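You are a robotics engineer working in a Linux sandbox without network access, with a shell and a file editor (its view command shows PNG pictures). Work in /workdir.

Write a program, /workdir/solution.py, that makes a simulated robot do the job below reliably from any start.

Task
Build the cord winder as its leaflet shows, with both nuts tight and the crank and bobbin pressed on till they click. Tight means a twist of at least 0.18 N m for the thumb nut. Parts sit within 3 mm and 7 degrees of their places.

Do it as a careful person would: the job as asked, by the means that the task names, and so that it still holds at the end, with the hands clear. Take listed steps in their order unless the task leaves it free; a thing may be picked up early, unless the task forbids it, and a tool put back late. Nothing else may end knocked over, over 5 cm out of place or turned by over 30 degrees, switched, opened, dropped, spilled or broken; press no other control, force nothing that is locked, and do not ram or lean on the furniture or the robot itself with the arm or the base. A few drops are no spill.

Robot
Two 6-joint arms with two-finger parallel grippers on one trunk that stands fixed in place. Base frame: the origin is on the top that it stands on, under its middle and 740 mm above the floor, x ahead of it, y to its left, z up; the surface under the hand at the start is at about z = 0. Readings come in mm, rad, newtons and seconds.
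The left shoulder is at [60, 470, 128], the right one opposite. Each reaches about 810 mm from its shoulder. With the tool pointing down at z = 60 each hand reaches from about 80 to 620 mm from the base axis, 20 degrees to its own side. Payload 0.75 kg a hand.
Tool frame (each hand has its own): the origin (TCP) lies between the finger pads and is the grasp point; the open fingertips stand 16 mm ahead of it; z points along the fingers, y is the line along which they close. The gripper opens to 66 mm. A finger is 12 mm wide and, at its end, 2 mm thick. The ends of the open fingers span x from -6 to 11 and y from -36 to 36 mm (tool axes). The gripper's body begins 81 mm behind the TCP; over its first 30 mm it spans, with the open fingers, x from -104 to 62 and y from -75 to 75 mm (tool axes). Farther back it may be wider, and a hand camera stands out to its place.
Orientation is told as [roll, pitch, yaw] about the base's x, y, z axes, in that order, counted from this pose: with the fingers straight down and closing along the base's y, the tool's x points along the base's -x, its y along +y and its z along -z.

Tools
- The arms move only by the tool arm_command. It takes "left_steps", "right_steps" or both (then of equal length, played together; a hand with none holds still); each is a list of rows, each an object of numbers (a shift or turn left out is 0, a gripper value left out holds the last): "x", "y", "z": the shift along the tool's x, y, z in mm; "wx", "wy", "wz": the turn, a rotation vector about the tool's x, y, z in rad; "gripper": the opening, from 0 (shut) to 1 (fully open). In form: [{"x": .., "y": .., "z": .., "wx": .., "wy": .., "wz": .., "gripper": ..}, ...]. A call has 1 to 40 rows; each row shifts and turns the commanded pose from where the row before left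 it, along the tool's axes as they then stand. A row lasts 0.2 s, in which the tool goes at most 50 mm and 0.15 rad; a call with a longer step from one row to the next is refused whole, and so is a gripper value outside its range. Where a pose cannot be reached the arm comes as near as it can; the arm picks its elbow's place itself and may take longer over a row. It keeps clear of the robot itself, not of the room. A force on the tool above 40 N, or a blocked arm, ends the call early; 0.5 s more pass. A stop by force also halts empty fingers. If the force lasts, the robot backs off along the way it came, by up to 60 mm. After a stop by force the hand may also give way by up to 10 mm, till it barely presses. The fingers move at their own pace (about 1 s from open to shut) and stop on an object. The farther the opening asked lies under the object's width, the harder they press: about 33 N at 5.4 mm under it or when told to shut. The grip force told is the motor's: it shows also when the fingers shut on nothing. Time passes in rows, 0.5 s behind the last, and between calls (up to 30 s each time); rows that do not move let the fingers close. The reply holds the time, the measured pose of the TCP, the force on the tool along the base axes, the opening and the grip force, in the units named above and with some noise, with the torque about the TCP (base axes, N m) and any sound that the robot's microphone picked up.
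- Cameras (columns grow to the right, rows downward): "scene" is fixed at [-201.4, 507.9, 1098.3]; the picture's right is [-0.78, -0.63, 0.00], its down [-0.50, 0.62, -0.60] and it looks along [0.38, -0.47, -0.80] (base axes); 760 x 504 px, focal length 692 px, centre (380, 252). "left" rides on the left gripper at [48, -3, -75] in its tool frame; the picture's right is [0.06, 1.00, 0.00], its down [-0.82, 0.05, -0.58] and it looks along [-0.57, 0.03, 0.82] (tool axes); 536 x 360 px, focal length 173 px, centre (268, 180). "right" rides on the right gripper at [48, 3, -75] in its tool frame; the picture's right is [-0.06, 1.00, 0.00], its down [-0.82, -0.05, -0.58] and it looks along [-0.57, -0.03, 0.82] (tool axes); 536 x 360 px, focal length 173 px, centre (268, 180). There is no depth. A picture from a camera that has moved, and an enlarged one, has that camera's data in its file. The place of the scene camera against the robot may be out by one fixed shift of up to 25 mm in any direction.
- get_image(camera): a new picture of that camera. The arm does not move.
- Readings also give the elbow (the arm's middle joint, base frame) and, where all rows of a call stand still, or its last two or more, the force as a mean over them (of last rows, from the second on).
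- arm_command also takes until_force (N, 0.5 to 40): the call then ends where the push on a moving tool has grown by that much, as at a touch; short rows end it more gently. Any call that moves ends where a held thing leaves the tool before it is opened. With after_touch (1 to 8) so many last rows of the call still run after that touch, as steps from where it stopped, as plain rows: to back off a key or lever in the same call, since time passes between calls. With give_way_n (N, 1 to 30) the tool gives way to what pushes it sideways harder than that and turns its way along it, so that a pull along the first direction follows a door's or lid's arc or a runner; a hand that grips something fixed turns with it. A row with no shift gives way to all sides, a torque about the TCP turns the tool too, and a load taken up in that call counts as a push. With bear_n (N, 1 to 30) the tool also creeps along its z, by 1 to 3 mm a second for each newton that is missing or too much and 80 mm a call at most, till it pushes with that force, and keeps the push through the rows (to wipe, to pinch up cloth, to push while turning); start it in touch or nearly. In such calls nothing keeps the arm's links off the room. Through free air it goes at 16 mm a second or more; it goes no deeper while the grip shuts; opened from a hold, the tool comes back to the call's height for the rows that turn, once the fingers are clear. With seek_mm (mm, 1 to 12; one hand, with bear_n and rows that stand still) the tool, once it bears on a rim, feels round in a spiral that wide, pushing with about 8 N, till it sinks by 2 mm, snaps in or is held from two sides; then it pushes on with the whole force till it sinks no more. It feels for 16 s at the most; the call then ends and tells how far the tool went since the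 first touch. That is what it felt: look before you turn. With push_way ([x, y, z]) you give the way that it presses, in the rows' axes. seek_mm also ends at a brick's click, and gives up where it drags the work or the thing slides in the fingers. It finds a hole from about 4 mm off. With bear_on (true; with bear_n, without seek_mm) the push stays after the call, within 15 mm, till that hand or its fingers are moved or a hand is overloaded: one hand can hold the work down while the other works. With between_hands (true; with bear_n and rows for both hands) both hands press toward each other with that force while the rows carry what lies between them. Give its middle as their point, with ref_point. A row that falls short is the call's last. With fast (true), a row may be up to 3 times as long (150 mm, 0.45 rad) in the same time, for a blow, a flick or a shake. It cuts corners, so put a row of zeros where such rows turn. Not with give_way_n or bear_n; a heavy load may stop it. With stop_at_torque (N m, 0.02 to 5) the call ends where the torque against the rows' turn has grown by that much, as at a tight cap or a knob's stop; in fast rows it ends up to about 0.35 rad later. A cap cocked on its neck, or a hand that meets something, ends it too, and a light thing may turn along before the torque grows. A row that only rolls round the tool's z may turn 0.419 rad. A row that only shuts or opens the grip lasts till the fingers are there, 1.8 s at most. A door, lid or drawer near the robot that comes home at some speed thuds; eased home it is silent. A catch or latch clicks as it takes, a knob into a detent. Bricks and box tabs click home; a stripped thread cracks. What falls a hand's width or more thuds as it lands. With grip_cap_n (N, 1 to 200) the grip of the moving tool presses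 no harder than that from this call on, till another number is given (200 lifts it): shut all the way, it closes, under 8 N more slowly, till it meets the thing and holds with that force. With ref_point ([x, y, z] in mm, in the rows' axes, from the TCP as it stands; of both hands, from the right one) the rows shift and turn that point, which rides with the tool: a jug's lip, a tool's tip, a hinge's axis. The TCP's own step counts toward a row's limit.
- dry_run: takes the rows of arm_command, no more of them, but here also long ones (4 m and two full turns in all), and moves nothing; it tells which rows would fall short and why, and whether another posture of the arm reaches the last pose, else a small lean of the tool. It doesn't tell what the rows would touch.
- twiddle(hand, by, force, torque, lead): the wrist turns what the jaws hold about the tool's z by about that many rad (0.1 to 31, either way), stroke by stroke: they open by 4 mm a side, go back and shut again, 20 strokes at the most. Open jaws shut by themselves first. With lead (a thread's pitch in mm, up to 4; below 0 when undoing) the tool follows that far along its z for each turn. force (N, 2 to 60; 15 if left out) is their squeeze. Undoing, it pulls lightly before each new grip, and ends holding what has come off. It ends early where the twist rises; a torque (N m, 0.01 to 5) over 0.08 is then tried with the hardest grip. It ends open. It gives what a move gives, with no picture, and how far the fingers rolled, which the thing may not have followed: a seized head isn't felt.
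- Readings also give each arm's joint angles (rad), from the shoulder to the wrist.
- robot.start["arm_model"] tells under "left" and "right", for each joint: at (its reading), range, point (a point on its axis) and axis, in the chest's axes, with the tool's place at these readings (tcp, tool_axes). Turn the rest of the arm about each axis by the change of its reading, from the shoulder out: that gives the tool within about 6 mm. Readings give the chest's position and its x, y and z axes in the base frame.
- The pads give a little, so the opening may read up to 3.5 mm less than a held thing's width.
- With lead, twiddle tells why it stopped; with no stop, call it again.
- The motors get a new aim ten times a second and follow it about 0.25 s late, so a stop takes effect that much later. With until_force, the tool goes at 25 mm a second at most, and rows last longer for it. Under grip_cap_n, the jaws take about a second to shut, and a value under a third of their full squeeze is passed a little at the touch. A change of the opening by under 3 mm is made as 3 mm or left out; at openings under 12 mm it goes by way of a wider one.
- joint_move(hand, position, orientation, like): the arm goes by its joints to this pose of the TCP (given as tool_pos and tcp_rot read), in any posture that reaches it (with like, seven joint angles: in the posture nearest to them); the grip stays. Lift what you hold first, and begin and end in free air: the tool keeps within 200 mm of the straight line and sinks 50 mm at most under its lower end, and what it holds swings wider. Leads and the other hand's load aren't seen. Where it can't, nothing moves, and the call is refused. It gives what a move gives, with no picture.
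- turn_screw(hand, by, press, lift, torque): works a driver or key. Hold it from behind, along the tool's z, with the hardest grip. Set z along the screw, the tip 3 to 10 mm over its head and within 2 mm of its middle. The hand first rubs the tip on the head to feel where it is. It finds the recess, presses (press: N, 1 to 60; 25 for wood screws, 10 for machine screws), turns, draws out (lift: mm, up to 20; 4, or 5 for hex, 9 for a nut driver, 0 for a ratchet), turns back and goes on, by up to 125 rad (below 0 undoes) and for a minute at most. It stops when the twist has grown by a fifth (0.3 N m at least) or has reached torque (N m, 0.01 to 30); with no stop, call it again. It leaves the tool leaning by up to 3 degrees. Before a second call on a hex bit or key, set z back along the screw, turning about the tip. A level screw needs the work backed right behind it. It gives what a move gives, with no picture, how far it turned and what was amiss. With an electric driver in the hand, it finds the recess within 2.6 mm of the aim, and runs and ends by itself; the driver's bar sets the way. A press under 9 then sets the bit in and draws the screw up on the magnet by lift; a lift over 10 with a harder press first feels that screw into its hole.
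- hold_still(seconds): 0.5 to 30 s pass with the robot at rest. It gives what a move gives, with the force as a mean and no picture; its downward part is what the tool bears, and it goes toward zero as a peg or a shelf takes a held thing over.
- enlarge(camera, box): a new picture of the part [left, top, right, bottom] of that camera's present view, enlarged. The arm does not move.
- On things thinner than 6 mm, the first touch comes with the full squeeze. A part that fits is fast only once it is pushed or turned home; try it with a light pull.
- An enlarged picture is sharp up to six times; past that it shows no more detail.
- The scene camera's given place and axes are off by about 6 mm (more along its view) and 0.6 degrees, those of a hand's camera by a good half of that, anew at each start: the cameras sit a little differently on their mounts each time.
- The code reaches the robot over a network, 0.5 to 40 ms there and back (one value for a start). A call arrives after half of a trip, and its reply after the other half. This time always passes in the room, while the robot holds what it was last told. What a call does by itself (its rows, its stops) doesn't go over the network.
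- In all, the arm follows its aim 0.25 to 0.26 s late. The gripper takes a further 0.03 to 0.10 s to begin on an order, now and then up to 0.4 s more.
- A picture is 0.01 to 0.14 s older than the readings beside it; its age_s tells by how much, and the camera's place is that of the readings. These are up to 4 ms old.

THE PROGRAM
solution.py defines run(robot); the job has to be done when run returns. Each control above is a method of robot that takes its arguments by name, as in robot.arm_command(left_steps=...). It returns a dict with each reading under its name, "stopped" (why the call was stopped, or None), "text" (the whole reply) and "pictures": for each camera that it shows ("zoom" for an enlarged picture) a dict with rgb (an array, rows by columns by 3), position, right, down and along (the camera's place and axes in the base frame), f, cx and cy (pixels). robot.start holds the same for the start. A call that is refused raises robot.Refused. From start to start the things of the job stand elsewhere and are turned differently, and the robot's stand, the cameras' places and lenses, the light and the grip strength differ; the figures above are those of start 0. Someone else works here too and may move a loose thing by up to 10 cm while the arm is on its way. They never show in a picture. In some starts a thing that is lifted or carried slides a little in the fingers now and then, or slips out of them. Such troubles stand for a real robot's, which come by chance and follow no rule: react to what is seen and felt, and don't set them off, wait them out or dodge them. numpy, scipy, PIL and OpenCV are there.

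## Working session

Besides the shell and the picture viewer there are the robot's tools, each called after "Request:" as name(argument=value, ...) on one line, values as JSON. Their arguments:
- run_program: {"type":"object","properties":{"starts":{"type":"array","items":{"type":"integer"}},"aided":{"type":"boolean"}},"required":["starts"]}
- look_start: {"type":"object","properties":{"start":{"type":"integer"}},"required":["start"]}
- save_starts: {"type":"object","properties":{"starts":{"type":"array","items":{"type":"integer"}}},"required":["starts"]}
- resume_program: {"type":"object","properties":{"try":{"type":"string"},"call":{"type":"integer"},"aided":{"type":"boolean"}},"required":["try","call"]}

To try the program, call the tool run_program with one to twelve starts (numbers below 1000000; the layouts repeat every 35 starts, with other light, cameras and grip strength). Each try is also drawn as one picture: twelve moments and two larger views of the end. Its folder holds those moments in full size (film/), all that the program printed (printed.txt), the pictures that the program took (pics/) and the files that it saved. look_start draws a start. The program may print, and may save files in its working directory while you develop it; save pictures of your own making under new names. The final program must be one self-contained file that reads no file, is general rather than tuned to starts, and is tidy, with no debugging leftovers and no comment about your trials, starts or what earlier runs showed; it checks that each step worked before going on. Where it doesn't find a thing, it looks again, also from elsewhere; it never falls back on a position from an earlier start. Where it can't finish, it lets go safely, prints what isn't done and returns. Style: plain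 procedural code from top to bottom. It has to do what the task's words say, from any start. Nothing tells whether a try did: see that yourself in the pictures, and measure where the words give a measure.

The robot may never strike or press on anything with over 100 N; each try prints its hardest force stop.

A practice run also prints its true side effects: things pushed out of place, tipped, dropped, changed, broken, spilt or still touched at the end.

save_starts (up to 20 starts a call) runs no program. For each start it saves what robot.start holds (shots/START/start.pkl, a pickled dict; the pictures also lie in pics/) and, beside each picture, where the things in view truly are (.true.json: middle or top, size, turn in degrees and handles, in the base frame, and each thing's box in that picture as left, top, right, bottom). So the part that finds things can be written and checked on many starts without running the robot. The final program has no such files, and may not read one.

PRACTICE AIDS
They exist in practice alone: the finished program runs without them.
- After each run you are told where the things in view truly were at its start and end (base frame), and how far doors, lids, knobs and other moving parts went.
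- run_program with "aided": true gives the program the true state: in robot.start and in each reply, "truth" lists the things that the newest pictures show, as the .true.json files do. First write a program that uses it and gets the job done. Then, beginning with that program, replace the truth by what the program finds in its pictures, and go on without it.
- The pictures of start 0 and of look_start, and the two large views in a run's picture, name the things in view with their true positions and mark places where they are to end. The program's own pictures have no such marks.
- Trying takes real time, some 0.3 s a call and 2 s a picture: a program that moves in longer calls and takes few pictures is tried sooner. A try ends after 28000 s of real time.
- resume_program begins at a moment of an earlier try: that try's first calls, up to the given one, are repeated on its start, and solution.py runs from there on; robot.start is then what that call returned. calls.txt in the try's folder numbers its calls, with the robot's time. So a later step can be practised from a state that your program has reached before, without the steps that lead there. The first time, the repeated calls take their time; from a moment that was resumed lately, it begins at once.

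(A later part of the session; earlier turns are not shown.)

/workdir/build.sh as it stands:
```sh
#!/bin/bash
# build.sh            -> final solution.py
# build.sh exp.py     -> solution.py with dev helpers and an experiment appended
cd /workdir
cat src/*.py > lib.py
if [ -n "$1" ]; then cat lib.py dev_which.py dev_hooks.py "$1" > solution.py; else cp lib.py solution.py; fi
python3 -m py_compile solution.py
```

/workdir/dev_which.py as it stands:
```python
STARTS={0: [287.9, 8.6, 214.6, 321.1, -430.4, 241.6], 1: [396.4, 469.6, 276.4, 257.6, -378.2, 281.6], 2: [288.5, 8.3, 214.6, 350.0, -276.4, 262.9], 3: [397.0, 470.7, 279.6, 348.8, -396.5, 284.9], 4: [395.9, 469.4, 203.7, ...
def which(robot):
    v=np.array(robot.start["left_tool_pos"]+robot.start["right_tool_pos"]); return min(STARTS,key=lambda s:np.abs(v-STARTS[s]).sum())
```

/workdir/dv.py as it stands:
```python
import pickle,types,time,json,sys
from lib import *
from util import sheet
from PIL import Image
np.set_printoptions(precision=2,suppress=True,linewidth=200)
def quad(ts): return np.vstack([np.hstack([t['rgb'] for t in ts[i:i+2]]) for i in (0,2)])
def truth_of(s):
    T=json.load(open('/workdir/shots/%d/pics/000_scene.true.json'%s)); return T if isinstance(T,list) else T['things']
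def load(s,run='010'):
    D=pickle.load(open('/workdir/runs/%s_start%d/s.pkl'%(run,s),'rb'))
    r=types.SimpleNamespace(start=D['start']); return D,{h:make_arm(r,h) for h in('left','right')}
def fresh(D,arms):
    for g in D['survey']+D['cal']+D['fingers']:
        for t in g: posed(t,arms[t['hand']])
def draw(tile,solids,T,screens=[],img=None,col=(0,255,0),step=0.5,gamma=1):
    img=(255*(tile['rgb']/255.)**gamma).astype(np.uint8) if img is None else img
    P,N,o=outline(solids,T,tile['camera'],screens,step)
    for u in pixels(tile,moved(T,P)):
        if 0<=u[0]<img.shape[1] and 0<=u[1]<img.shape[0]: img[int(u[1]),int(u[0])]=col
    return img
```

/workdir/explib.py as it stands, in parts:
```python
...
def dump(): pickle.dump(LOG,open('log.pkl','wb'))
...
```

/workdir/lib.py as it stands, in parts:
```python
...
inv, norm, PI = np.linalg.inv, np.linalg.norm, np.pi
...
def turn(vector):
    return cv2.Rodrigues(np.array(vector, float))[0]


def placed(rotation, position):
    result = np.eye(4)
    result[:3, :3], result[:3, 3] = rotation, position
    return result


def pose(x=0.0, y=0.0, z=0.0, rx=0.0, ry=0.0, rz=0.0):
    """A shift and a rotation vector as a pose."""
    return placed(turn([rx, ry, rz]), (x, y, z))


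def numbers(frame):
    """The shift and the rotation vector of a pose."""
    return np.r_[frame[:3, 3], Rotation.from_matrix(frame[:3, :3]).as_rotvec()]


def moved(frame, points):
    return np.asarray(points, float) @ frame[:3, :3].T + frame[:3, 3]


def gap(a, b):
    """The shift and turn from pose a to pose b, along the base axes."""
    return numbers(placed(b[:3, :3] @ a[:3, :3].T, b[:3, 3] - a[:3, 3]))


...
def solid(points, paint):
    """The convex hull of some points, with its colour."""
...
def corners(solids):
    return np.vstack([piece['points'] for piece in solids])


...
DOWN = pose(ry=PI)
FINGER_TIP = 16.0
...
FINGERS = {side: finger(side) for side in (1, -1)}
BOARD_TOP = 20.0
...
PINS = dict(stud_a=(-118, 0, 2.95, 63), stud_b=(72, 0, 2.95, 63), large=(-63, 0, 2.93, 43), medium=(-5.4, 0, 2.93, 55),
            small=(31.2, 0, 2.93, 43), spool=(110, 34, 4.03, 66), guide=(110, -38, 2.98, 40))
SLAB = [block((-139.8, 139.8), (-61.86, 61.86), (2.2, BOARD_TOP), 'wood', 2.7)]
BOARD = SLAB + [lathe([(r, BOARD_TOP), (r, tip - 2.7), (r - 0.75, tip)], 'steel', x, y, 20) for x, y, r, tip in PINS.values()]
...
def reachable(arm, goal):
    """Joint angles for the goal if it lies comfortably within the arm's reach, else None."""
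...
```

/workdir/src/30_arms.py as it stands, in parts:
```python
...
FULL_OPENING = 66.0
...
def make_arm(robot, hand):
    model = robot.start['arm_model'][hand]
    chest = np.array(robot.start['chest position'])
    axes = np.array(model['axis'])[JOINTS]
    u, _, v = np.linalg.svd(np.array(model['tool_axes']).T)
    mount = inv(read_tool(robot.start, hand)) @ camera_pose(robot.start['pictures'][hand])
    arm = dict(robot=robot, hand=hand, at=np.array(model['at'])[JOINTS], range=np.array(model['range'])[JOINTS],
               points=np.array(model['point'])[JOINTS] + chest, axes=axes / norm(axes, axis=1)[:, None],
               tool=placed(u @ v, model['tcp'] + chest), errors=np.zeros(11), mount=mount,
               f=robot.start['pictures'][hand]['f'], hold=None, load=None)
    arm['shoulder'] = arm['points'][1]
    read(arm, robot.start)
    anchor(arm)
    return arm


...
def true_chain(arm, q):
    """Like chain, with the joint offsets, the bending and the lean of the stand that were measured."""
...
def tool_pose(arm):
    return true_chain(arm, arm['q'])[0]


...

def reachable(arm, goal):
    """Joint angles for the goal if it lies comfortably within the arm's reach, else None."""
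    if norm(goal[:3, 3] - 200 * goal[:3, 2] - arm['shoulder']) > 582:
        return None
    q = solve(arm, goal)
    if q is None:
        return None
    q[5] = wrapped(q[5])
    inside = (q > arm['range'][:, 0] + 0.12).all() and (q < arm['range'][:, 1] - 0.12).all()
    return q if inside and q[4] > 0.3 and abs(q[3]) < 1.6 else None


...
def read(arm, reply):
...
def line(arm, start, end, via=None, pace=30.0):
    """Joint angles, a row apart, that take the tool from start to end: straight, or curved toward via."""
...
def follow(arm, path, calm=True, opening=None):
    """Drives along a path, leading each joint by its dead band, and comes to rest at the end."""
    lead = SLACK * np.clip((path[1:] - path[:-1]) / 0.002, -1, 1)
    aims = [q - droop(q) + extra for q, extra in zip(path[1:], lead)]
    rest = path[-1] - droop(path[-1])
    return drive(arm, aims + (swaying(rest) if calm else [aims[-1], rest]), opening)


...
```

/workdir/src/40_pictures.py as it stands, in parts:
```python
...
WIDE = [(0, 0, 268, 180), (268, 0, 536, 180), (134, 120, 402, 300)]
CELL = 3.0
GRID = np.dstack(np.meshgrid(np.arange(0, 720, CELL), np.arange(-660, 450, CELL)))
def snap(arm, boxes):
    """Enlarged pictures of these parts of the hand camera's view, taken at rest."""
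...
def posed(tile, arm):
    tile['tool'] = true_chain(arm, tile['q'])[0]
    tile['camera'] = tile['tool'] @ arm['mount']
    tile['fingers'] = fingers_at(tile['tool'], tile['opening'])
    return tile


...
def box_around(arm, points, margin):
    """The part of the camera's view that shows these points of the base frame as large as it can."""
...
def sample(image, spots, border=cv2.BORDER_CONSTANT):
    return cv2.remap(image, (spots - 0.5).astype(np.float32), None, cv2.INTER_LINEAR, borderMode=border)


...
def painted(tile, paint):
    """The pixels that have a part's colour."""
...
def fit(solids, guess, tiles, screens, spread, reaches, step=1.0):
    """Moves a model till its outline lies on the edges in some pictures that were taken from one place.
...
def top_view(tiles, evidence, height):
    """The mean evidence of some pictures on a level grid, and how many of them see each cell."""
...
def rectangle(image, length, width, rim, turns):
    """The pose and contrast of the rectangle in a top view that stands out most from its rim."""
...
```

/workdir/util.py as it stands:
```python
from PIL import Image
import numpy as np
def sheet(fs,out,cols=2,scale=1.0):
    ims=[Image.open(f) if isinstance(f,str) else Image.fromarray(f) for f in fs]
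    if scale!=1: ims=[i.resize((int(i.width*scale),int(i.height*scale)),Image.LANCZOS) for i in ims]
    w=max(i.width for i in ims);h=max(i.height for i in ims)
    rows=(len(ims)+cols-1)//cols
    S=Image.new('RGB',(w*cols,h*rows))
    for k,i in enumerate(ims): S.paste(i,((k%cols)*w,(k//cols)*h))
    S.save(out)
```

```bash
cd /workdir && cat exp.py; echo ------; cat t12.py; echo -----; cat t13.py; echo ----; cat t14.py; ls runs; ls runs/004_start0; cat dev_ref.py
```

```text
def run(robot):
    arms={h:make_arm(robot,h) for h in ('left','right')}
    out=dict(start={k:v for k,v in robot.start.items()},fingers=[],survey=[],cal=[])
    def goto(arm,T):
        q=reachable(arm,T)
        if q is None: print('unreachable',arm['hand'],T[:3,3]); return False
        ok=follow(arm,line(arm,arm['q'],q))
        if not ok or norm(gap(tool_pose(arm),T)[:3])>3: print(arm['hand'],ok,arm['reply']['stopped'],(gap(tool_pose(arm),T)*[1,1,1,57,57,57]).round(1),arm['reply']['t'])
        return True
    park=lambda arm,s: goto(arm,pose(280,s*400,200,rz=-s*0.3)@DOWN)
    park(arms['left'],1); park(arms['right'],-1)
    truth={t['name']:t for t in robot.start['truth']}
    B=truth['winder base']['centre']
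    for h,s,ys in (('right',-1,(-470,-300,-130)),('left',1,(280,100))):
        arm=arms[h]
        for y in ys:
            goto(arm,pose(310,y,200,rz=-s*PI/2)@DOWN)
            out['survey'].append(snap(arm,QUARTERS))
        out['fingers'].append(snap(arm,((178,150,268,210),(268,150,358,210),(178,150,357,270))))
        for yaw,lean,side,z in ((0,0.25,0,150),(-0.9,0,0.2,110),(-1.8,-0.15,-0.15,160),(-2.7,0.15,0,120),(0.9,-0.1,0.15,190),(1.6,0.1,-0.2,130)):
            R=pose(rz=-s*0.9+s*yaw*-1*-1)@DOWN@pose(rx=side,ry=lean)
            cam=R@arm['mount']; ray=cam[:3,:3]@[0,-0.3,1]; ray/=-ray[2]
            p=np.array([B[0],B[1]+s*50,20])-ray*(z+75-20)-cam[:3,3]
            if goto(arm,placed(R[:3,:3],p)): out['cal'].append(snap(arm,QUARTERS))
        park(arm,s)
    pickle.dump(out,open('s.pkl','wb'))
------
from dv import *
ims=[]
COL=dict(wood=(150,80,30),brass=(200,160,0),yellow=(255,255,0),red=(255,0,0),pink=(255,120,200),purple=(150,0,255),blue=(0,0,255),teal=(0,200,200),green=(0,200,0),white=(255,255,255),black=(0,0,0))
for s,k in ((11,1),(14,2),(15,1)):
    D,arms=load(s); fresh(D,arms); g=D['survey'][k]
    t0=time.time(); out=[]
    for t in g:
        tinted(t); im=np.full((360,536,3),110,np.uint8); im[t['hidden']]=(60,60,90)
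        for p,c in COL.items(): im[painted(t,p)>0]=c
        out.append(dict(rgb=im))
    print(time.time()-t0)
    ims+=[quad(g)[:520],quad(out)[:520]]
sheet(ims,'pics/a.png',2,0.65)
-----
from dv import *
for s in (6,11,14,15):
    D,arms=load(s); fresh(D,arms)
    for i,h in enumerate(('right','left')):
        a=arms[h]; m0=a['mount']
        for name,ts in (('zoom',D['fingers'][i]),('survey',[t for g in D['survey'] for t in g if t['hand']==h])):
            a['mount']=m0; t0=time.time(); sup=fit_mount(a,ts); print(s,h,name,'%.2f'%sup,numbers(a['mount']@inv(m0))*[1,1,1,57,57,57],'%.1fs'%(time.time()-t0))
        a['finger_mount']=a['mount']
    fresh(D,arms); t0=time.time()
    B=spot_board([t for g in D['survey'] for t in g]); print('rough',numbers(B)*[1,1,1,57,57,57],truth_of(s)[0]['centre'],truth_of(s)[0]['yaw'],'%.1fs'%(time.time()-t0))
    S=[]; tb=truth_of(s)[0]; B0=pose(*tb['centre'][:2],rz=np.radians(tb['yaw']))
    for g in D['cal']+D['survey']:
        t0=time.time(); G=spot_board(g)
        if G is None: print('  none'); continue
        if G[:3,0]@B0[:3,0]<0: G=G@pose(rz=PI)
        T,a,b=fit_board(g,G,[],(20,12,7,4,2,1)); t1=time.time()-t0
        T2,a2,b2=fit_board(g,T@pose(rz=PI),[],(2,1))
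        print('  ',g[0]['hand'],numbers(inv(B0)@T)*[1,1,1,57,57,57],'%.2f %.2f | flipped %.2f %.2f  %.1fs'%(a,b,a2,b2,t1))
        if a>0.6 and b>0.5: S.append((g[0]['hand'],g[0]['q'],inv(g[0]['camera'])@T))
    t0=time.time(); T,r=fit_errors(arms,S,B0); print(numbers(inv(B0)@T)*[1,1,1,57,57,57],r,'%.1fs'%(time.time()-t0))
    for a in arms.values(): print('  ',np.degrees(a['errors']),numbers(a['mount']@inv(a['finger_mount']))*[1,1,1,57,57,57])
    pickle.dump((arms,T),open('cal_%d.pkl'%s,'wb'))
----
from dv import *
ims=[]
for s in (6,11,14,15):
    D,_=load(s); arms,B=pickle.load(open('cal_%d.pkl'%s,'rb')); fresh(D,arms)
    tiles=[t for g in D['survey'] for t in g]
    c,n=top_view(tiles,clutter,0); g,_=top_view(tiles,glassy,16)
    T,sc=rectangle(g,218,40,15,np.radians(np.arange(0,180,2))); print(s,numbers(T)*[1,1,1,57,57,57],sc,[t['centre']+[t['yaw']] for t in truth_of(s) if t['name']=='gear cover'])
    ims.append(np.uint8(255*np.clip(np.dstack([c,g,n<0.1]),0,1)).transpose(1,0,2)[::-1,::-1])
sheet(ims,'pics/a.png',2,1.8)
001_start0
003_start0
004_start0
005_start4
006_start4
006_start9
007_start3
007_start7
008_start0
008_start1
008_start2
008_start3
008_start4
008_start5
010_start11
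010_start14
010_start15
010_start6
base0.pkl
base0.png
base1.pkl
base1.png
bush0.pkl
bush0.png
calls.txt
cordspool0.pkl
cordspool0.png
cordspool1.pkl
cordspool1.png
cover0.pkl
cover0.png
crank0.pkl
crank0.png
crank1.pkl
crank1.png
crank2.pkl
crank2.png
crank3.pkl
crank3.png
emptybobbin0.pkl
emptybobbin0.png
emptybobbin1.pkl
emptybobbin1.png
film
film.png
guide0.pkl
guide0.png
guide1.pkl
guide1.png
largegear0.pkl
largegear0.png
largegear1.pkl
largegear1.png
largegear2.pkl
largegear2.png
largegear3.pkl
largegear3.png
leaf0.pkl
leaf0.png
log.pkl
mediumgear0.pkl
mediumgear0.png
mediumgear1.pkl
mediumgear1.png
mediumgear2.pkl
mediumgear2.png
mediumgear3.pkl
mediumgear3.png
pics
pillar0.pkl
pillar0.png
printed.txt
scene6.pkl
scene6.png
smallgear0.pkl
smallgear0.png
smallgear1.pkl
smallgear1.png
smallgear2.pkl
smallgear2.png
smallgear3.pkl
smallgear3.png
solution.py
thumbnut0.pkl
thumbnut0.png
thumbnut1.pkl
thumbnut1.png
from dev_geo import *
from util import sheet
def refine(builder,p0,psig,obs,poses,sig,reaches=(12,8,5,3,3,2),step=1.0,verbose=True):
    """p0 dict of params; obs: dict(group,cam,tiles,arg,others); poses: dict group->pose"""
    names=[k for k in p0 if psig.get(k,1.0)>0]; p=dict(p0); prior=dict(poses); poses=dict(poses)
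    G=list(poses); n=len(names)
    for reach in reaches:
        cache={}
        data=[]
        for ob in obs:
            a=ob.get('arg')
            if a not in cache:
                B=builder(p,a); dB=[]
                for k in names:
                    q=dict(p); q[k]+=0.01; dB.append([(y[0]-x[0])/0.01 for x,y in zip(B,builder(q,a))])
                cache[a]=([solid(*b) for b in B],dB)
            sol,dB=cache[a]
            pose=poses[ob['group']]
            o=outline(sol,pose,ob['cam'],ob.get('others',[]),step)
            off=np.r_[0,np.cumsum([len(s['points']) for s in sol])]
            D=np.array([np.vstack(d) for d in dB]).reshape(n,off[-1],3)
            dX=D[:,off[o['own']]+o['i']]*(1-o['w'])[None,:,None]+D[:,off[o['own']]+o['j']]*o['w'][None,:,None]
            rows=[]
            for t in ob['tiles']:
                k,u,nn=in_tile(t,inv(ob['cam'])@pose,o,3)
                if len(k): rows.append((k,(u-[t['cx'],t['cy']])/t['f'],nn,np.full(len(k),t['f']))+edges(t,u,nn,reach))
            if not rows: continue
            k,u0,nn,f,at,st=[np.concatenate(c) for c in zip(*rows)]
            data.append((ob,o['X'][k],dX[:,k],u0,nn,f,at,st))
        dp=np.zeros(n)
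        for s in np.geomspace(reach/2,max(reach/5,0.7),4):
            H=np.zeros((n+6*len(G),)*2); b=np.zeros(len(H)); res=[];W=[]
            for ob,X0,dX,u0,nn,f,at,st in data:
                X=X0+np.tensordot(dp,dX,1); gi=G.index(ob['group'])
                M=inv(ob['cam'])@poses[ob['group']]; Pc=moved(M,X)
                d=((Pc[:,:2]/Pc[:,2:]-u0)*nn).sum(1)*f
                w=st*np.exp(-0.5*((at-d[:,None])/s)**2); tot=w.sum(1); r=(w*at).sum(1)/(tot+1e-9)-d; wt=tot/(tot+0.15)
                g=np.c_[nn,-(nn*Pc[:,:2]).sum(1)/Pc[:,2]]*(f/Pc[:,2])[:,None]@M[:3,:3]
                J=np.c_[(dX*g).sum(2).T,g,np.cross(X,g)]
                ix=np.r_[np.arange(n),n+6*gi+np.arange(6)]
                H[np.ix_(ix,ix)]+=(J.T*wt)@J/(3*s)**2; b[ix]+=J.T@(wt*r)/(3*s)**2
                res.append(r);W.append(wt)
            ps=np.array([psig.get(k,1.0) for k in names])
            H[np.arange(n),np.arange(n)]+=1/ps**2; b[:n]-=(np.array([p[k]-p0[k] for k in names])+dp)/ps**2
            for gi,gname in enumerate(G):
                E=inv(prior[gname])@poses[gname]; e=np.r_[E[:3,3],Rotation.from_matrix(E[:3,:3]).as_rotvec()]
                ix=n+6*gi+np.arange(6); H[ix,ix]+=1/np.array(sig)**2; b[ix]-=e/np.array(sig)**2
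            x=np.linalg.solve(H,b); dp+=x[:n]
            for gi,gname in enumerate(G): poses[gname]=poses[gname]@twist(x[n+6*gi:n+6*gi+6])
        for k,v in zip(names,dp): p[k]+=v
        res=np.concatenate(res);W=np.concatenate(W)
    sd=np.sqrt(np.diag(np.linalg.inv(H)))[:n]
    if verbose: print('rms %.2f px, support %.2f'%(np.sqrt((W*res**2).sum()/W.sum()),W.mean()),' '.join('%s=%.2f(%.2f)'%(k,p[k],s) for k,s in zip(names,sd)))
    return p,poses
def overlay(builder,p,ob,pose,k=0,step=0.5,gamma=1):
    sol=[solid(*b) for b in builder(p,ob.get('arg'))]; t=ob['tiles'][k]
    img=(255*(t['rgb']/255.)**gamma).astype(np.uint8)
    return draw(t,inv(ob['cam'])@pose,outline(sol,pose,ob['cam'],ob.get('others',[]),step),img=img)
```

View /workdir/start0/pics/000_scene.png

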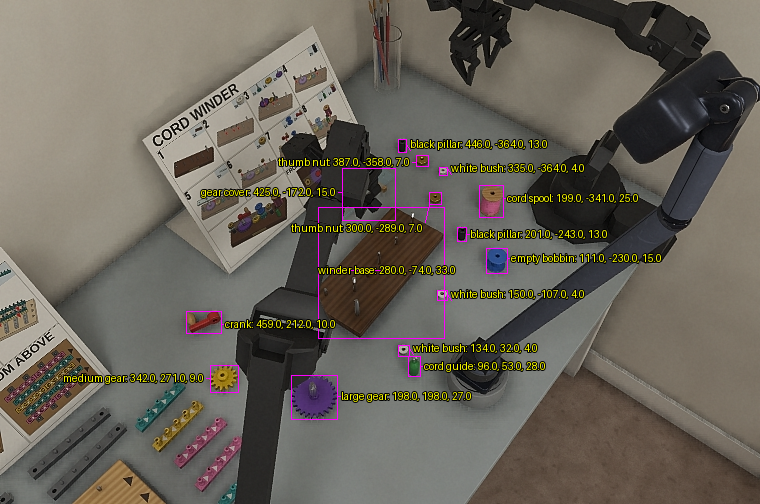

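```bash
cd /workdir && python3 -c "
from util import sheet
r='runs/004_start0/'
sheet([r+n+'.png' for n in 'crank0 crank1 crank2 crank3 cordspool0 cordspool1 emptybobbin0 emptybobbin1 guide0 guide1 thumbnut0 thumbnut1 pillar0 bush0 smallgear0 smallgear1 mediumgear0 largegear1'.split()],'pics/a.png',3,0.8)
import json
for s in (0,1):
  T=json.load(open('shots/%d/pics/000_scene.true.json'%s)); T=T if isinstance(T,list) else T['things']
  for t in T:
    if s==0 or t['name'] in ('crank','winder base'): print({k:v for k,v in t.items() if k!='box'})
"
```

```text
{'name': 'winder base', 'centre': [280.0, -74.0, 33.0], 'size': [280.0, 124.0, 66.0], 'yaw': 93.0, 'tilt': 0, 'foot_top_z': [0.0, 66.0]}
{'name': 'white bush', 'centre': [134.0, 32.0, 4.0], 'size': [18.0, 18.0, 8.0], 'yaw': -100.0, 'tilt': 0, 'foot_top_z': [0.0, 8.0]}
{'name': 'white bush', 'centre': [150.0, -107.0, 4.0], 'size': [18.0, 18.0, 8.0], 'yaw': 159.0, 'tilt': 0, 'foot_top_z': [0.0, 8.0]}
{'name': 'white bush', 'centre': [335.0, -364.0, 4.0], 'size': [18.0, 18.0, 8.0], 'yaw': -30.0, 'tilt': 0, 'foot_top_z': [0.0, 8.0]}
{'name': 'large gear', 'centre': [198.0, 198.0, 27.0], 'size': [77.0, 77.0, 53.0], 'yaw': -130.0, 'tilt': 0, 'foot_top_z': [0.0, 53.0]}
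{'name': 'medium gear', 'centre': [342.0, 271.0, 9.0], 'size': [47.0, 47.0, 17.0], 'yaw': 164.0, 'tilt': 0, 'foot_top_z': [0.0, 17.0]}
{'name': 'small gear', 'centre': [332.0, 191.0, 28.0], 'size': [35.0, 34.0, 55.0], 'yaw': 51.0, 'tilt': 0, 'foot_top_z': [0.0, 55.0]}
{'name': 'black pillar', 'centre': [446.0, -364.0, 13.0], 'size': [16.0, 16.0, 26.0], 'yaw': -141.0, 'tilt': 0, 'foot_top_z': [0.0, 26.0]}
{'name': 'black pillar', 'centre': [201.0, -243.0, 13.0], 'size': [16.0, 16.0, 26.0], 'yaw': -113.0, 'tilt': 0, 'foot_top_z': [0.0, 26.0]}
{'name': 'gear cover', 'centre': [425.0, -172.0, 15.0], 'size': [218.0, 40.0, 6.0], 'yaw': -93.0, 'tilt': 0, 'foot_top_z': [12.0, 18.0]}
{'name': 'cord spool', 'centre': [199.0, -341.0, 25.0], 'size': [42.0, 42.0, 50.0], 'yaw': -92.0, 'tilt': 0, 'foot_top_z': [0.0, 50.0]}
{'name': 'cord guide', 'centre': [96.0, 53.0, 28.0], 'size': [18.0, 18.0, 56.0], 'yaw': -73.0, 'tilt': 0, 'foot_top_z': [0.0, 56.0]}
{'name': 'thumb nut', 'centre': [300.0, -289.0, 7.0], 'size': [26.0, 26.0, 13.0], 'yaw': 122.0, 'tilt': 0, 'foot_top_z': [0.0, 13.0]}
{'name': 'thumb nut', 'centre': [387.0, -358.0, 7.0], 'size': [26.0, 26.0, 13.0], 'yaw': 58.0, 'tilt': 0, 'foot_top_z': [0.0, 13.0]}
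{'name': 'crank', 'centre': [459.0, 212.0, 10.0], 'size': [58.0, 22.0, 36.0], 'yaw': 66.0, 'tilt': 89, 'foot_top_z': [-4.0, 24.0]}
{'name': 'empty bobbin', 'centre': [111.0, -230.0, 15.0], 'size': [38.0, 38.0, 30.0], 'yaw': -95.0, 'tilt': 0, 'foot_top_z': [0.0, 30.0]}
{'name': 'winder base', 'centre': [278.0, -64.0, 33.0], 'size': [280.0, 124.0, 66.0], 'yaw': -91.0, 'tilt': 0, 'foot_top_z': [0.0, 66.0]}
{'name': 'crank', 'centre': [372.0, 197.0, 10.0], 'size': [58.0, 22.0, 36.0], 'yaw': 121.0, 'tilt': 89, 'foot_top_z': [-4.0, 24.0]}
```

View /workdir/pics/a.png

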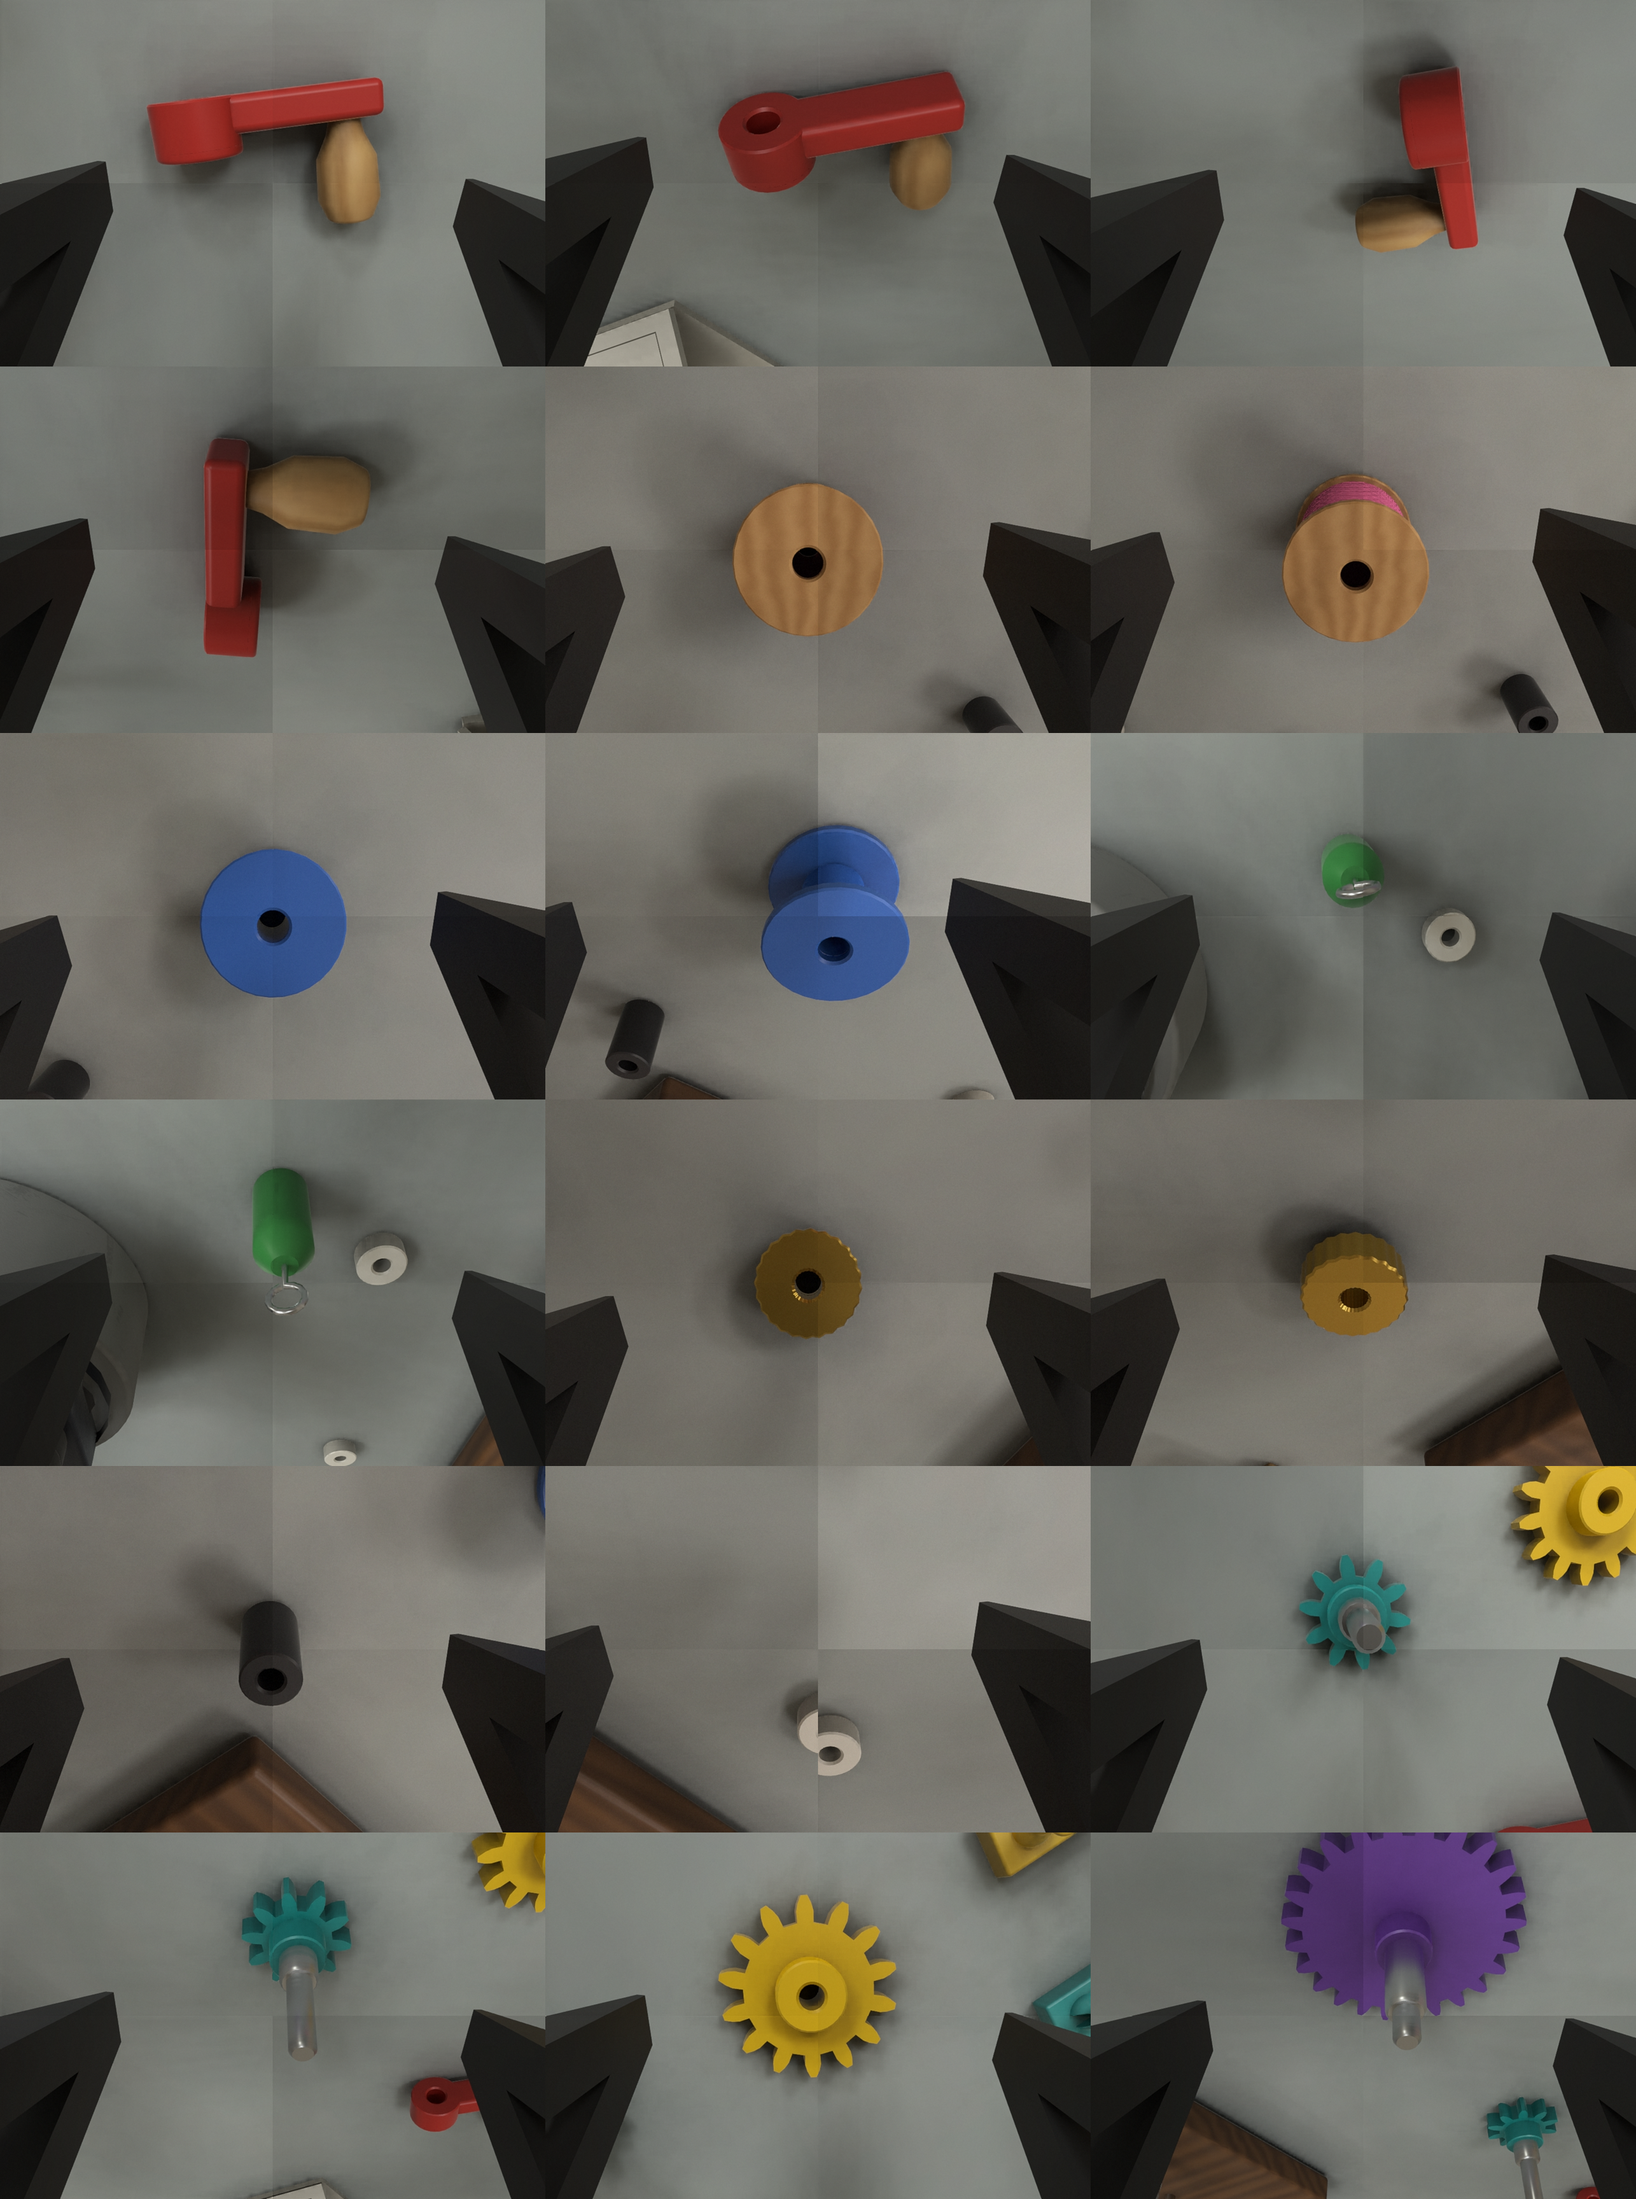

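```bash
cd /workdir && cat > t15.py <<'EOF'
from dv import *
D,arms=load(6)
print(arms['right']['range'])
t0=time.time()
for i in range(100): reachable(arms['right'],pose(300,-100,100)@DOWN)
print((time.time()-t0)*10,'ms')
H=dict(stud_a=100,stud_b=100,large=125,medium=75,small=125,spool=125,guide=80)
for s in range(20):
    tb=truth_of(s)[0]; B=pose(*tb['centre'][:2],rz=np.radians(tb['yaw'])); row=[]
    for k,(x,y,r,t) in list(PINS.items())+[('cover',(-23,0,0,0))]:
        p=moved(B,(x,y,H.get(k,100)+200)); row.append('%3d/%3d'%tuple(norm(p-arms[h]['shoulder']) for h in('left','right')))
    print(s,tb['centre'][:2],tb['yaw'],' '.join(row))
EOF
python3 t15.py
```

```text
[[-3.05  3.05]
 [-1.82  1.22]
 [ 0.03  3.11]
 [-3.05  3.05]
 [-1.83  2.2 ]
 [-3.05  3.05]]
1.9330048561096191 ms
0 [280.0, -74.0] 93.0 720/397 547/543 676/446 609/471 591/518 511/570 522/587 632/466
1 [278.0, -64.0] -91.0 501/593 666/433 555/553 590/488 636/476 718/434 684/377 581/511
2 [284.0, -79.0] 86.0 721/388 556/544 679/441 615/469 598/517 518/575 539/586 637/463
3 [332.0, -133.0] -86.0 578/553 749/420 634/519 672/461 718/455 801/435 770/363 662/481
4 [283.0, -52.0] -93.0 495/607 656/444 548/566 581/500 627/487 709/442 672/389 573/523
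5 [341.0, -52.0] -89.0 520/628 679/478 572/590 606/528 651/517 733/484 695/421 597/550
6 [295.0, -61.0] -90.0 505/602 669/445 559/562 594/498 640/486 722/447 687/389 585/521
7 [267.0, -66.0] -96.0 502/591 662/424 555/549 588/481 633/468 715/419 677/370 580/505
8 [308.0, -103.0] -90.0 546/571 712/422 600/534 636/470 682/461 764/429 730/365 627/493
9 [288.0, -139.0] -85.0 564/527 740/389 621/493 661/431 708/426 790/403 764/332 651/453
10 [340.0, -159.0] -92.0 609/542 773/404 662/508 699/447 743/441 826/418 789/347 689/469
11 [315.0, -128.0] -89.0 569/552 737/410 624/517 661/455 707/448 789/421 757/352 651/477
12 [271.0, -130.0] -90.0 553/532 725/382 609/495 647/430 694/422 776/389 746/325 638/453
13 [307.0, -159.0] -87.0 590/521 764/386 647/487 686/427 732/423 815/402 786/330 676/448
14 [241.0, -136.0] 35.0 700/328 637/477 684/379 651/402 653/453 606/531 662/492 662/398
15 [321.0, -130.0] -90.0 574/554 741/411 628/519 665/457 710/449 793/422 759/354 656/479
16 [292.0, -123.0] -93.0 558/549 723/396 612/512 648/446 693/437 776/402 741/340 639/469
17 [286.0, -75.0] -94.0 516/589 677/427 569/549 603/482 648/470 730/427 693/372 594/506
18 [321.0, -130.0] -90.0 574/554 741/411 628/519 665/457 710/449 793/422 759/354 656/479
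19 [282.0, -52.0] -89.0 491/604 657/446 546/564 581/500 628/487 709/447 676/390 572/522
```

```bash
cd /workdir && cat > src/45_travel.py <<'EOF'


# ---------------------------------------------------------------- getting about

BODY = np.array([(x, y, z) for x in (-104, -20, 62) for y in (-75, 0, 75) for z in (-81, -130)], float)
SWING = 135.0
POLE_RADIUS, BASE_RADIUS = 45.0, 75.0


def chart_room(job, tall):
    """Stores how far each cell of the grid lies from anything tall; below zero, it lies inside."""
    tall = tall | (norm(GRID, axis=2) < POLE_RADIUS)
    for arm in job['arms'].values():
        tall = tall | (norm(GRID - arm['shoulder'][:2], axis=2) < BASE_RADIUS)
    outside, inside = (cv2.distanceTransform(np.uint8(mask), cv2.DIST_L2, 5) for mask in (~tall, tall))
    job['room'] = (outside - inside) * CELL


def charted(chart, points):
    """The values of a top view under some points."""
    return sample(chart, (np.atleast_2d(points)[None, :, :2] - GRID[0, 0]) / CELL + 0.5, cv2.BORDER_REPLICATE)[0]


def headroom(job, arm, tool):
    """How far the gripper's body and the forearm stay from tall things, the table and the work."""
    body = moved(tool, BODY)
    forearm = np.linspace(arm['shoulder'], moved(tool, (0, 0, -200)), 20)
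    over_board = (abs(moved(inv(job['board']), body)[:, :2]) < (160, 80)).all(1) if 'board' in job else False
    return min(charted(job['room'], body).min(), norm(forearm[:, :2], axis=1).min() - POLE_RADIUS - 30,
               (body[:, 2] - np.where(over_board, job['top'], 10)).min())


def lifted(arm, frame, height):
    """Joint angles for a pose raised to a height, and leaned outward as little as the arm's reach allows."""
    position = np.r_[frame[:2, 3], max(height, frame[2, 3])]
    axis = np.cross(position - arm['shoulder'], (0, 0, 1))
    for lean in sorted(np.arange(-0.6, 0.9, 0.06), key=abs):
        q = reachable(arm, placed(turn(axis / norm(axis) * lean) @ frame[:3, :3], position), 0.02)
        if q is not None:
            return q
    return None


def in_the_open(job, arm, frame):
    """The pose shifted to the nearest spot where the hand can roll freely."""
    spots = GRID[(job['room'] > SWING) & (abs(norm(GRID - arm['shoulder'][:2], axis=2) - 380) < 150)]
    return placed(frame[:3, :3], np.r_[spots[np.argmin(norm(spots - frame[:2, 3], axis=1))], frame[2, 3]])


def route(arm, stops, bend):
    """One path through some stops given as joint angles; its longest leg is bent along the base's x."""
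    if any(q is None for q in stops):
        return None
    spots = np.array([true_chain(arm, q)[0][:3, 3] for q in stops])
    longest = np.argmax(norm(np.diff(spots[:, :2], axis=0), axis=1))
    path = [stops[0]]
    for leg, end in enumerate(stops[1:]):
        if abs(end - path[-1]).max() > 0.01 or leg == len(stops) - 2:
            piece = line(arm, path[-1], end, spots[leg:leg + 2].mean(0) + (bend * (leg == longest), 0, 0))
            if piece is None:
                return None
            path += list(piece[1:])
    return np.array(path)


def travel(job, arm, goal, opening=None, over=None):
    """Takes the tool up, across at a height that clears the work, and down to the goal, round whatever is tall."""
    ends = tool_pose(arm), goal
    below = max(FINGER_TIP, corners(arm['load']['solids']).dot(arm['load']['grip'][2, :3]).max()
                + arm['load']['grip'][2, 3]) if arm['load'] else FINGER_TIP
    height = job['top'] + below + 25 if over is None else over
    up, down = (lifted(arm, frame, height) for frame in ends)
    hubs = [lifted(arm, in_the_open(job, arm, frame), height) for frame in ends]
    wanted = min(15, *(headroom(job, arm, frame) - 3 for frame in ends))
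    best, path = -np.inf, None
    for stops, bend in ([], 0), ([], 120), (hubs, 0), (hubs, 120), (hubs, -120), (hubs, 240):
        candidate = route(arm, [arm['q'], up, *stops, down, reachable(arm, goal)], bend)
        room = -np.inf if candidate is None else min(headroom(job, arm, true_chain(arm, q)[0]) for q in candidate)
        if room > best:
            best, path = room, candidate
        if best >= wanted:
            break
    if path is None:
        raise RuntimeError('the %s arm has no way to a pose' % arm['hand'])
    if not follow(arm, path, True, opening):
        raise RuntimeError('the %s arm was stopped on its way: %s' % (arm['hand'], arm['reply']['stopped']))


def park(job, arm):
    """Takes an arm out of the way, to its own side."""
    goal = pose(280, 0.85 * arm['shoulder'][1], 200, rz=-0.3 * np.sign(arm['shoulder'][1])) @ DOWN
    if norm(gap(tool_pose(arm), goal)[:3]) > 30:
        travel(job, arm, goal)


def take_turn(job, hand):
    """Parks the other arm and returns this one."""
    park(job, job['arms']['left' if hand == 'right' else 'right'])
    return job['arms'][hand]
EOF
python3 - <<'EOF'
import re
p='/workdir/src/30_arms.py'; s=open(p).read()
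s=s.replace('''def reachable(arm, goal):
    """Joint angles for the goal if it lies comfortably within the arm's reach, else None."""
    if norm(goal[:3, 3] - 200 * goal[:3, 2] - arm['shoulder']) > 582:
        return None''','''def stretch(arm, goal):
    """How far the wrist is from the shoulder with the tool at the goal."""
    return norm(goal[:3, 3] - 200 * goal[:3, 2] - arm['shoulder'])


def reachable(arm, goal, margin=0.06):
    """Joint angles for the goal if it lies comfortably within the arm's reach, else None."""
    if stretch(arm, goal) > 582:
        return None''')
s=s.replace("inside = (q > arm['range'][:, 0] + 0.12).all() and (q < arm['range'][:, 1] - 0.12).all()","inside = (q > arm['range'][:, 0] + margin).all() and (q < arm['range'][:, 1] - margin).all()")
s=s.replace("f=robot.start['pictures'][hand]['f'], hold=None, load=None)","f=robot.start['pictures'][hand]['f'], load=None)")
open(p,'w').write(s)
EOF
cat > src/50_calibration.py <<'EOF'


# ---------------------------------------------------------------- the board, and the arms' own errors

FINGER_VIEWS = [(178, 150, 268, 210), (268, 150, 358, 210), (178, 150, 357, 270)]
SURVEY = dict(right=(-500, -380, -260, -140, -40), left=(330, 210, 90))


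def fit_mount(arm, tiles):
    """The camera's place on the hand from the outline of the open fingers, and how well edges bear it out."""
    wedges = [solid(FINGERS[side][0]['points'] + [0, side * tiles[0]['opening'] / 2, 0], 'finger') for side in (1, -1)]
    views = [dict(tile, camera=arm['mount'], fingers=[]) for tile in tiles]
    results = []
    for shift in np.vstack([np.zeros(3), 4 * np.eye(3), -4 * np.eye(3)]):
        frame, support, _ = fit(wedges, pose(*shift), views, [], [6, 6, 6, 0.005, 0.005, 0.005], (8, 5, 3, 1.5, 0.8), 2.0)
        results.append((support.mean(), inv(frame) @ arm['mount']))
    return max(results, key=lambda result: result[0])


def spot_board(tiles):
    """The rough pose of the board, by its colour and size; which end is which stays open."""
    wood, _ = top_view(tiles, lambda tile: painted(tile, 'wood'), BOARD_TOP - 4)
    frame, contrast = rectangle(wood, 280, 124, 30, np.radians(np.arange(0, 180, 3)))
    return frame if contrast > 0.3 else None


def fit_board(tiles, guess, screens, reaches, spread=(20, 20, 20, 0.08, 0.08, 0.1)):
    """The board's pose, and how well the edges bear out its slab and its pins."""
    frame = guess
    if len(reaches) > 3:
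        frame = fit(SLAB, guess, tiles, screens, spread, reaches[:-3], 3.0)[0]
    frame, support, owner = fit(BOARD, frame, tiles, screens, spread, reaches[-3:], 1.5)
    slab, pins = support[owner == 0], support[owner > 0]
    return frame, slab.sum() / (len(slab) + 10), pins.sum() / (len(pins) + 10)


def fit_errors(arms, sightings, board):
    """Adjusts the errors of both arms, their cameras' places and the board's pose to sightings of the board."""
    each = np.r_[0.015, 0.015, 0.015, 0.04, 0.04, 0.04, 0.01, 0.01, 0.005, 0.008, 0.008, [0.4] * 3, [0.003] * 3]
    scale = np.r_[each, each, 30, 30, 0.1]

    def apply(scaled):
        values = scaled * scale
        for arm, own in zip(arms.values(), values[:-3].reshape(2, -1)):
            arm['errors'], arm['mount'] = own[:11], pose(*own[11:]) @ arm['finger_mount']
        return board @ pose(values[-3], values[-2], rz=values[-1])

    def misfit(scaled):
        frame = apply(scaled)
        return np.array([numbers(inv(frame) @ true_chain(arms[hand], q)[0] @ arms[hand]['mount'] @ seen)
                         for hand, q, seen in sightings]) / [0.4, 0.4, 0.5, 0.004, 0.003, 0.002]

    def tempered(scaled):
        residual = misfit(scaled)
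        return np.r_[(residual / (1 + (residual ** 2).mean(1, keepdims=True) / 4) ** 0.35).ravel(), scaled]

    result = least_squares(tempered, np.zeros(len(scale)), max_nfev=15).x
    return apply(result), np.sqrt((misfit(result) ** 2).mean(1))


def survey(job):
    """Wide pictures of the whole table from both hands, a list for each place that they were taken from."""
    views = []
    for hand, stations in SURVEY.items():
        arm = take_turn(job, hand)
        for y in stations:
            travel(job, arm, pose(310, y, 200, rz=-np.sign(arm['shoulder'][1]) * PI / 2) @ DOWN, FULL_OPENING)
            views.append(snap(arm, WIDE))
            if 'finger_mount' not in arm or arm['mount_support'] < 0.8:
                support, mount = fit_mount(arm, snap(arm, FINGER_VIEWS))
                if support > arm.get('mount_support', 0):
                    arm.update(mount_support=support, finger_mount=mount, mount=mount)
    return views


def refresh(job, views):
    """All pictures of some views, placed by the newest calibration."""
    return [posed(tile, job['arms'][tile['hand']]) for view in views for tile in view]


def board_view(job, arm, roll, bearing, height):
    """A pose that shows the board from above and aside, with the hand rolled by this much; or None."""
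    middle = job['board'][:3, 3]
    inward = (arm['shoulder'] - middle) * (1, 1, 0) / norm((arm['shoulder'] - middle)[:2])
    for back in range(0, 320, 20):
        eye = middle + inward * back + 60 * np.array([np.cos(bearing), np.sin(bearing), 0]) + (0, 0, height)
        lean = 0.55 * np.cross((0, 0, -1), (middle - eye) / norm(middle - eye))
        rotation = turn(lean) @ turn((0, 0, np.arctan2(-inward[1], -inward[0]) + roll)) @ DOWN[:3, :3]
        goal = placed(rotation, eye - rotation @ arm['mount'][:3, 3])
        if stretch(arm, goal) < 565 and reachable(arm, goal) is not None and headroom(job, arm, goal) > 15:
            return goal
    return None


def sight_board(job, tiles):
    """Fits the board to one view, both ways round. Returns the two fits, or None."""
    guesses = [job['board']]
    spotted = spot_board(tiles)
    if spotted is not None:
        guesses.append(spotted @ pose(rz=PI * (spotted[:3, 0] @ job['board'][:3, 0] < 0)))
    fits = []
    for guess in guesses:
        one = fit_board(tiles, guess, [], (20, 12, 7, 4, 2, 1))
        fits.append((one, fit_board(tiles, one[0] @ pose(rz=PI), [], (2, 1))))
    best = max(fits, key=lambda both: max(slab + pins for _, slab, pins in both))
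    return best if max(slab for _, slab, _ in best) > 0.55 else None


def calibrate(job):
    """Learns each arm's errors, and the board's pose, from views of the board with the hand rolled all round."""
    sighted = []
    for hand in ('left', 'right'):
        arm, count = take_turn(job, hand), 0
        for number, roll in enumerate((-2.6, -1.5, -0.5, 0.5, 1.5, 2.6, 2.0, 1.0, 0.0, -1.0, -2.0)):
            goal = board_view(job, arm, roll, 2.4 * number, 215 + 50 * (number % 2))
            if goal is None or count == 6:
                continue
            travel(job, arm, goal)
            tiles = snap(arm, WIDE)
            both = sight_board(job, tiles)
            if both:
                sighted.append([(pins, (hand, arm['q'], inv(tiles[0]['camera']) @ frame)) for frame, _, pins in both])
                way = int(np.argmax([sum(both[side][0] for both in sighted) for side in (0, 1)]))
                sightings = [both[way][1] for both in sighted if both[way][0] > 0.5] or [sighted[-1][way][1]]
                board, misfit = fit_errors(job['arms'], sightings, job['board'] @ pose(rz=PI * way))
                job['board'] = board @ pose(rz=PI * way)
                count = sum(seen[0] == hand and error < 2 for seen, error in zip(sightings, misfit))
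        if count < 3:
            raise RuntimeError('the %s hand does not make out the base' % hand)
    job['board'] = fit_errors(job['arms'], [seen for seen, error in zip(sightings, misfit) if error < 2], board)[0]
EOF
cat > dev_hooks.py <<'EOF'


def _wrap(name, after):
    f = globals()[name]
    def g(*a, **k):
        t0 = time.process_time(); r = f(*a, **k); after(r, time.process_time() - t0, *a, **k); return r
    globals()[name] = g
np.set_printoptions(precision=2, suppress=True, linewidth=200)
def N(T): return numbers(T) * [1, 1, 1, 57.3, 57.3, 57.3]
def slim(tiles): return [{k: t[k] for k in ('rgb', 'f', 'centre', 'q', 'opening', 'hand', 'tool', 'camera')} for t in tiles]
def bare(job):
    return dict(job, arms={h: {k: v for k, v in a.items() if k not in ('robot', 'reply')} for h, a in job['arms'].items()})
EOF
cat > exp.py <<'EOF'


def run(robot):
    _wrap('fit_mount', lambda r, t, arm, *a: print('mount', arm['hand'], '%.2f' % r[0], N(r[1] @ inv(arm['mount'])), '%.1fs' % t))
    _wrap('sight_board', lambda r, t, job, tiles: print('sight', tiles[0]['hand'], r and [(round(a, 2), round(b, 2)) for _, a, b in r], '%.1fs' % t))
    _wrap('fit_errors', lambda r, t, *a: print('  errors', N(r[0])[[0, 1, 5]], r[1].round(1), '%.1fs' % t))
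    job = dict(arms={hand: make_arm(robot, hand) for hand in ('left', 'right')}, top=66.0)
    chart_room(job, np.zeros(GRID.shape[:2], bool))
    views = survey(job)
    job['board'] = spot_board(refresh(job, views))
    calibrate(job)
    print('t', job['arms']['right']['reply']['t'], time.process_time())
    refresh(job, views)
    pickle.dump(dict(job=bare(job), views=[slim(v) for v in views]), open('s.pkl', 'wb'))
    truth = robot.start['truth']
    shots = []
    done = set()
    for t in truth:
        name = t['name']
        if name in done or name in ('winder base',): continue
        c = np.array(t['centre']); hand = min(job['arms'], key=lambda h: norm(c - job['arms'][h]['shoulder']))
        arm = job['arms'][hand]; n = 0
        for lean, dist in ((0.0, 60), (0.45, 70), (0.6, 70), (-0.3, 60)):
            best = None
            for yaw in np.arange(0, 2 * PI, 0.2):
                T = pose(*c, rz=yaw) @ DOWN @ pose(ry=-lean) @ pose(x=-8, z=-dist - t['size'][2] / 2 * (name != 'crank'))
                if reachable(arm, T) is None or headroom(job, arm, T) < 10 or moved(T, BODY)[:, 0].max() > 490: continue
                low = moved(T, [(0, 40, 16), (0, -40, 16), (62, 0, -81), (-104, 0, -81)])
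                if low[:, 2].min() < 45: continue
                if (abs(moved(inv(job['board']), low)[:, :2]) < (160, 80)).all(1).any() and low[:, 2].min() < 75: continue
                score = np.cos(yaw - 2.0 * n)
                if best is None or score > best[0]: best = score, T
            if best is None: continue
            n += 1
            take_turn(job, hand); travel(job, arm, best[1])
            r = max(t['size']) / 2 + 6
            pts = c + np.array([(r, 0, 0), (-r, 0, 0), (0, r, 0), (0, -r, 0), (0, 0, r), (0, 0, -min(r, c[2]))])
            if name == 'gear cover': boxes = WIDE + [(179, 60, 357, 180), (90, 60, 268, 180), (268, 60, 446, 180)]
            else: boxes = [box_around(arm, pts, 2)]
            tiles = snap(arm, boxes)
            shots.append(dict(name=name, truth=t, tiles=slim(tiles), lean=lean))
        print(name, n); done.add(name)
    pickle.dump(shots, open('shots.pkl', 'wb'))
EOF
./build.sh exp.py && echo ok
```

```text
ok
```

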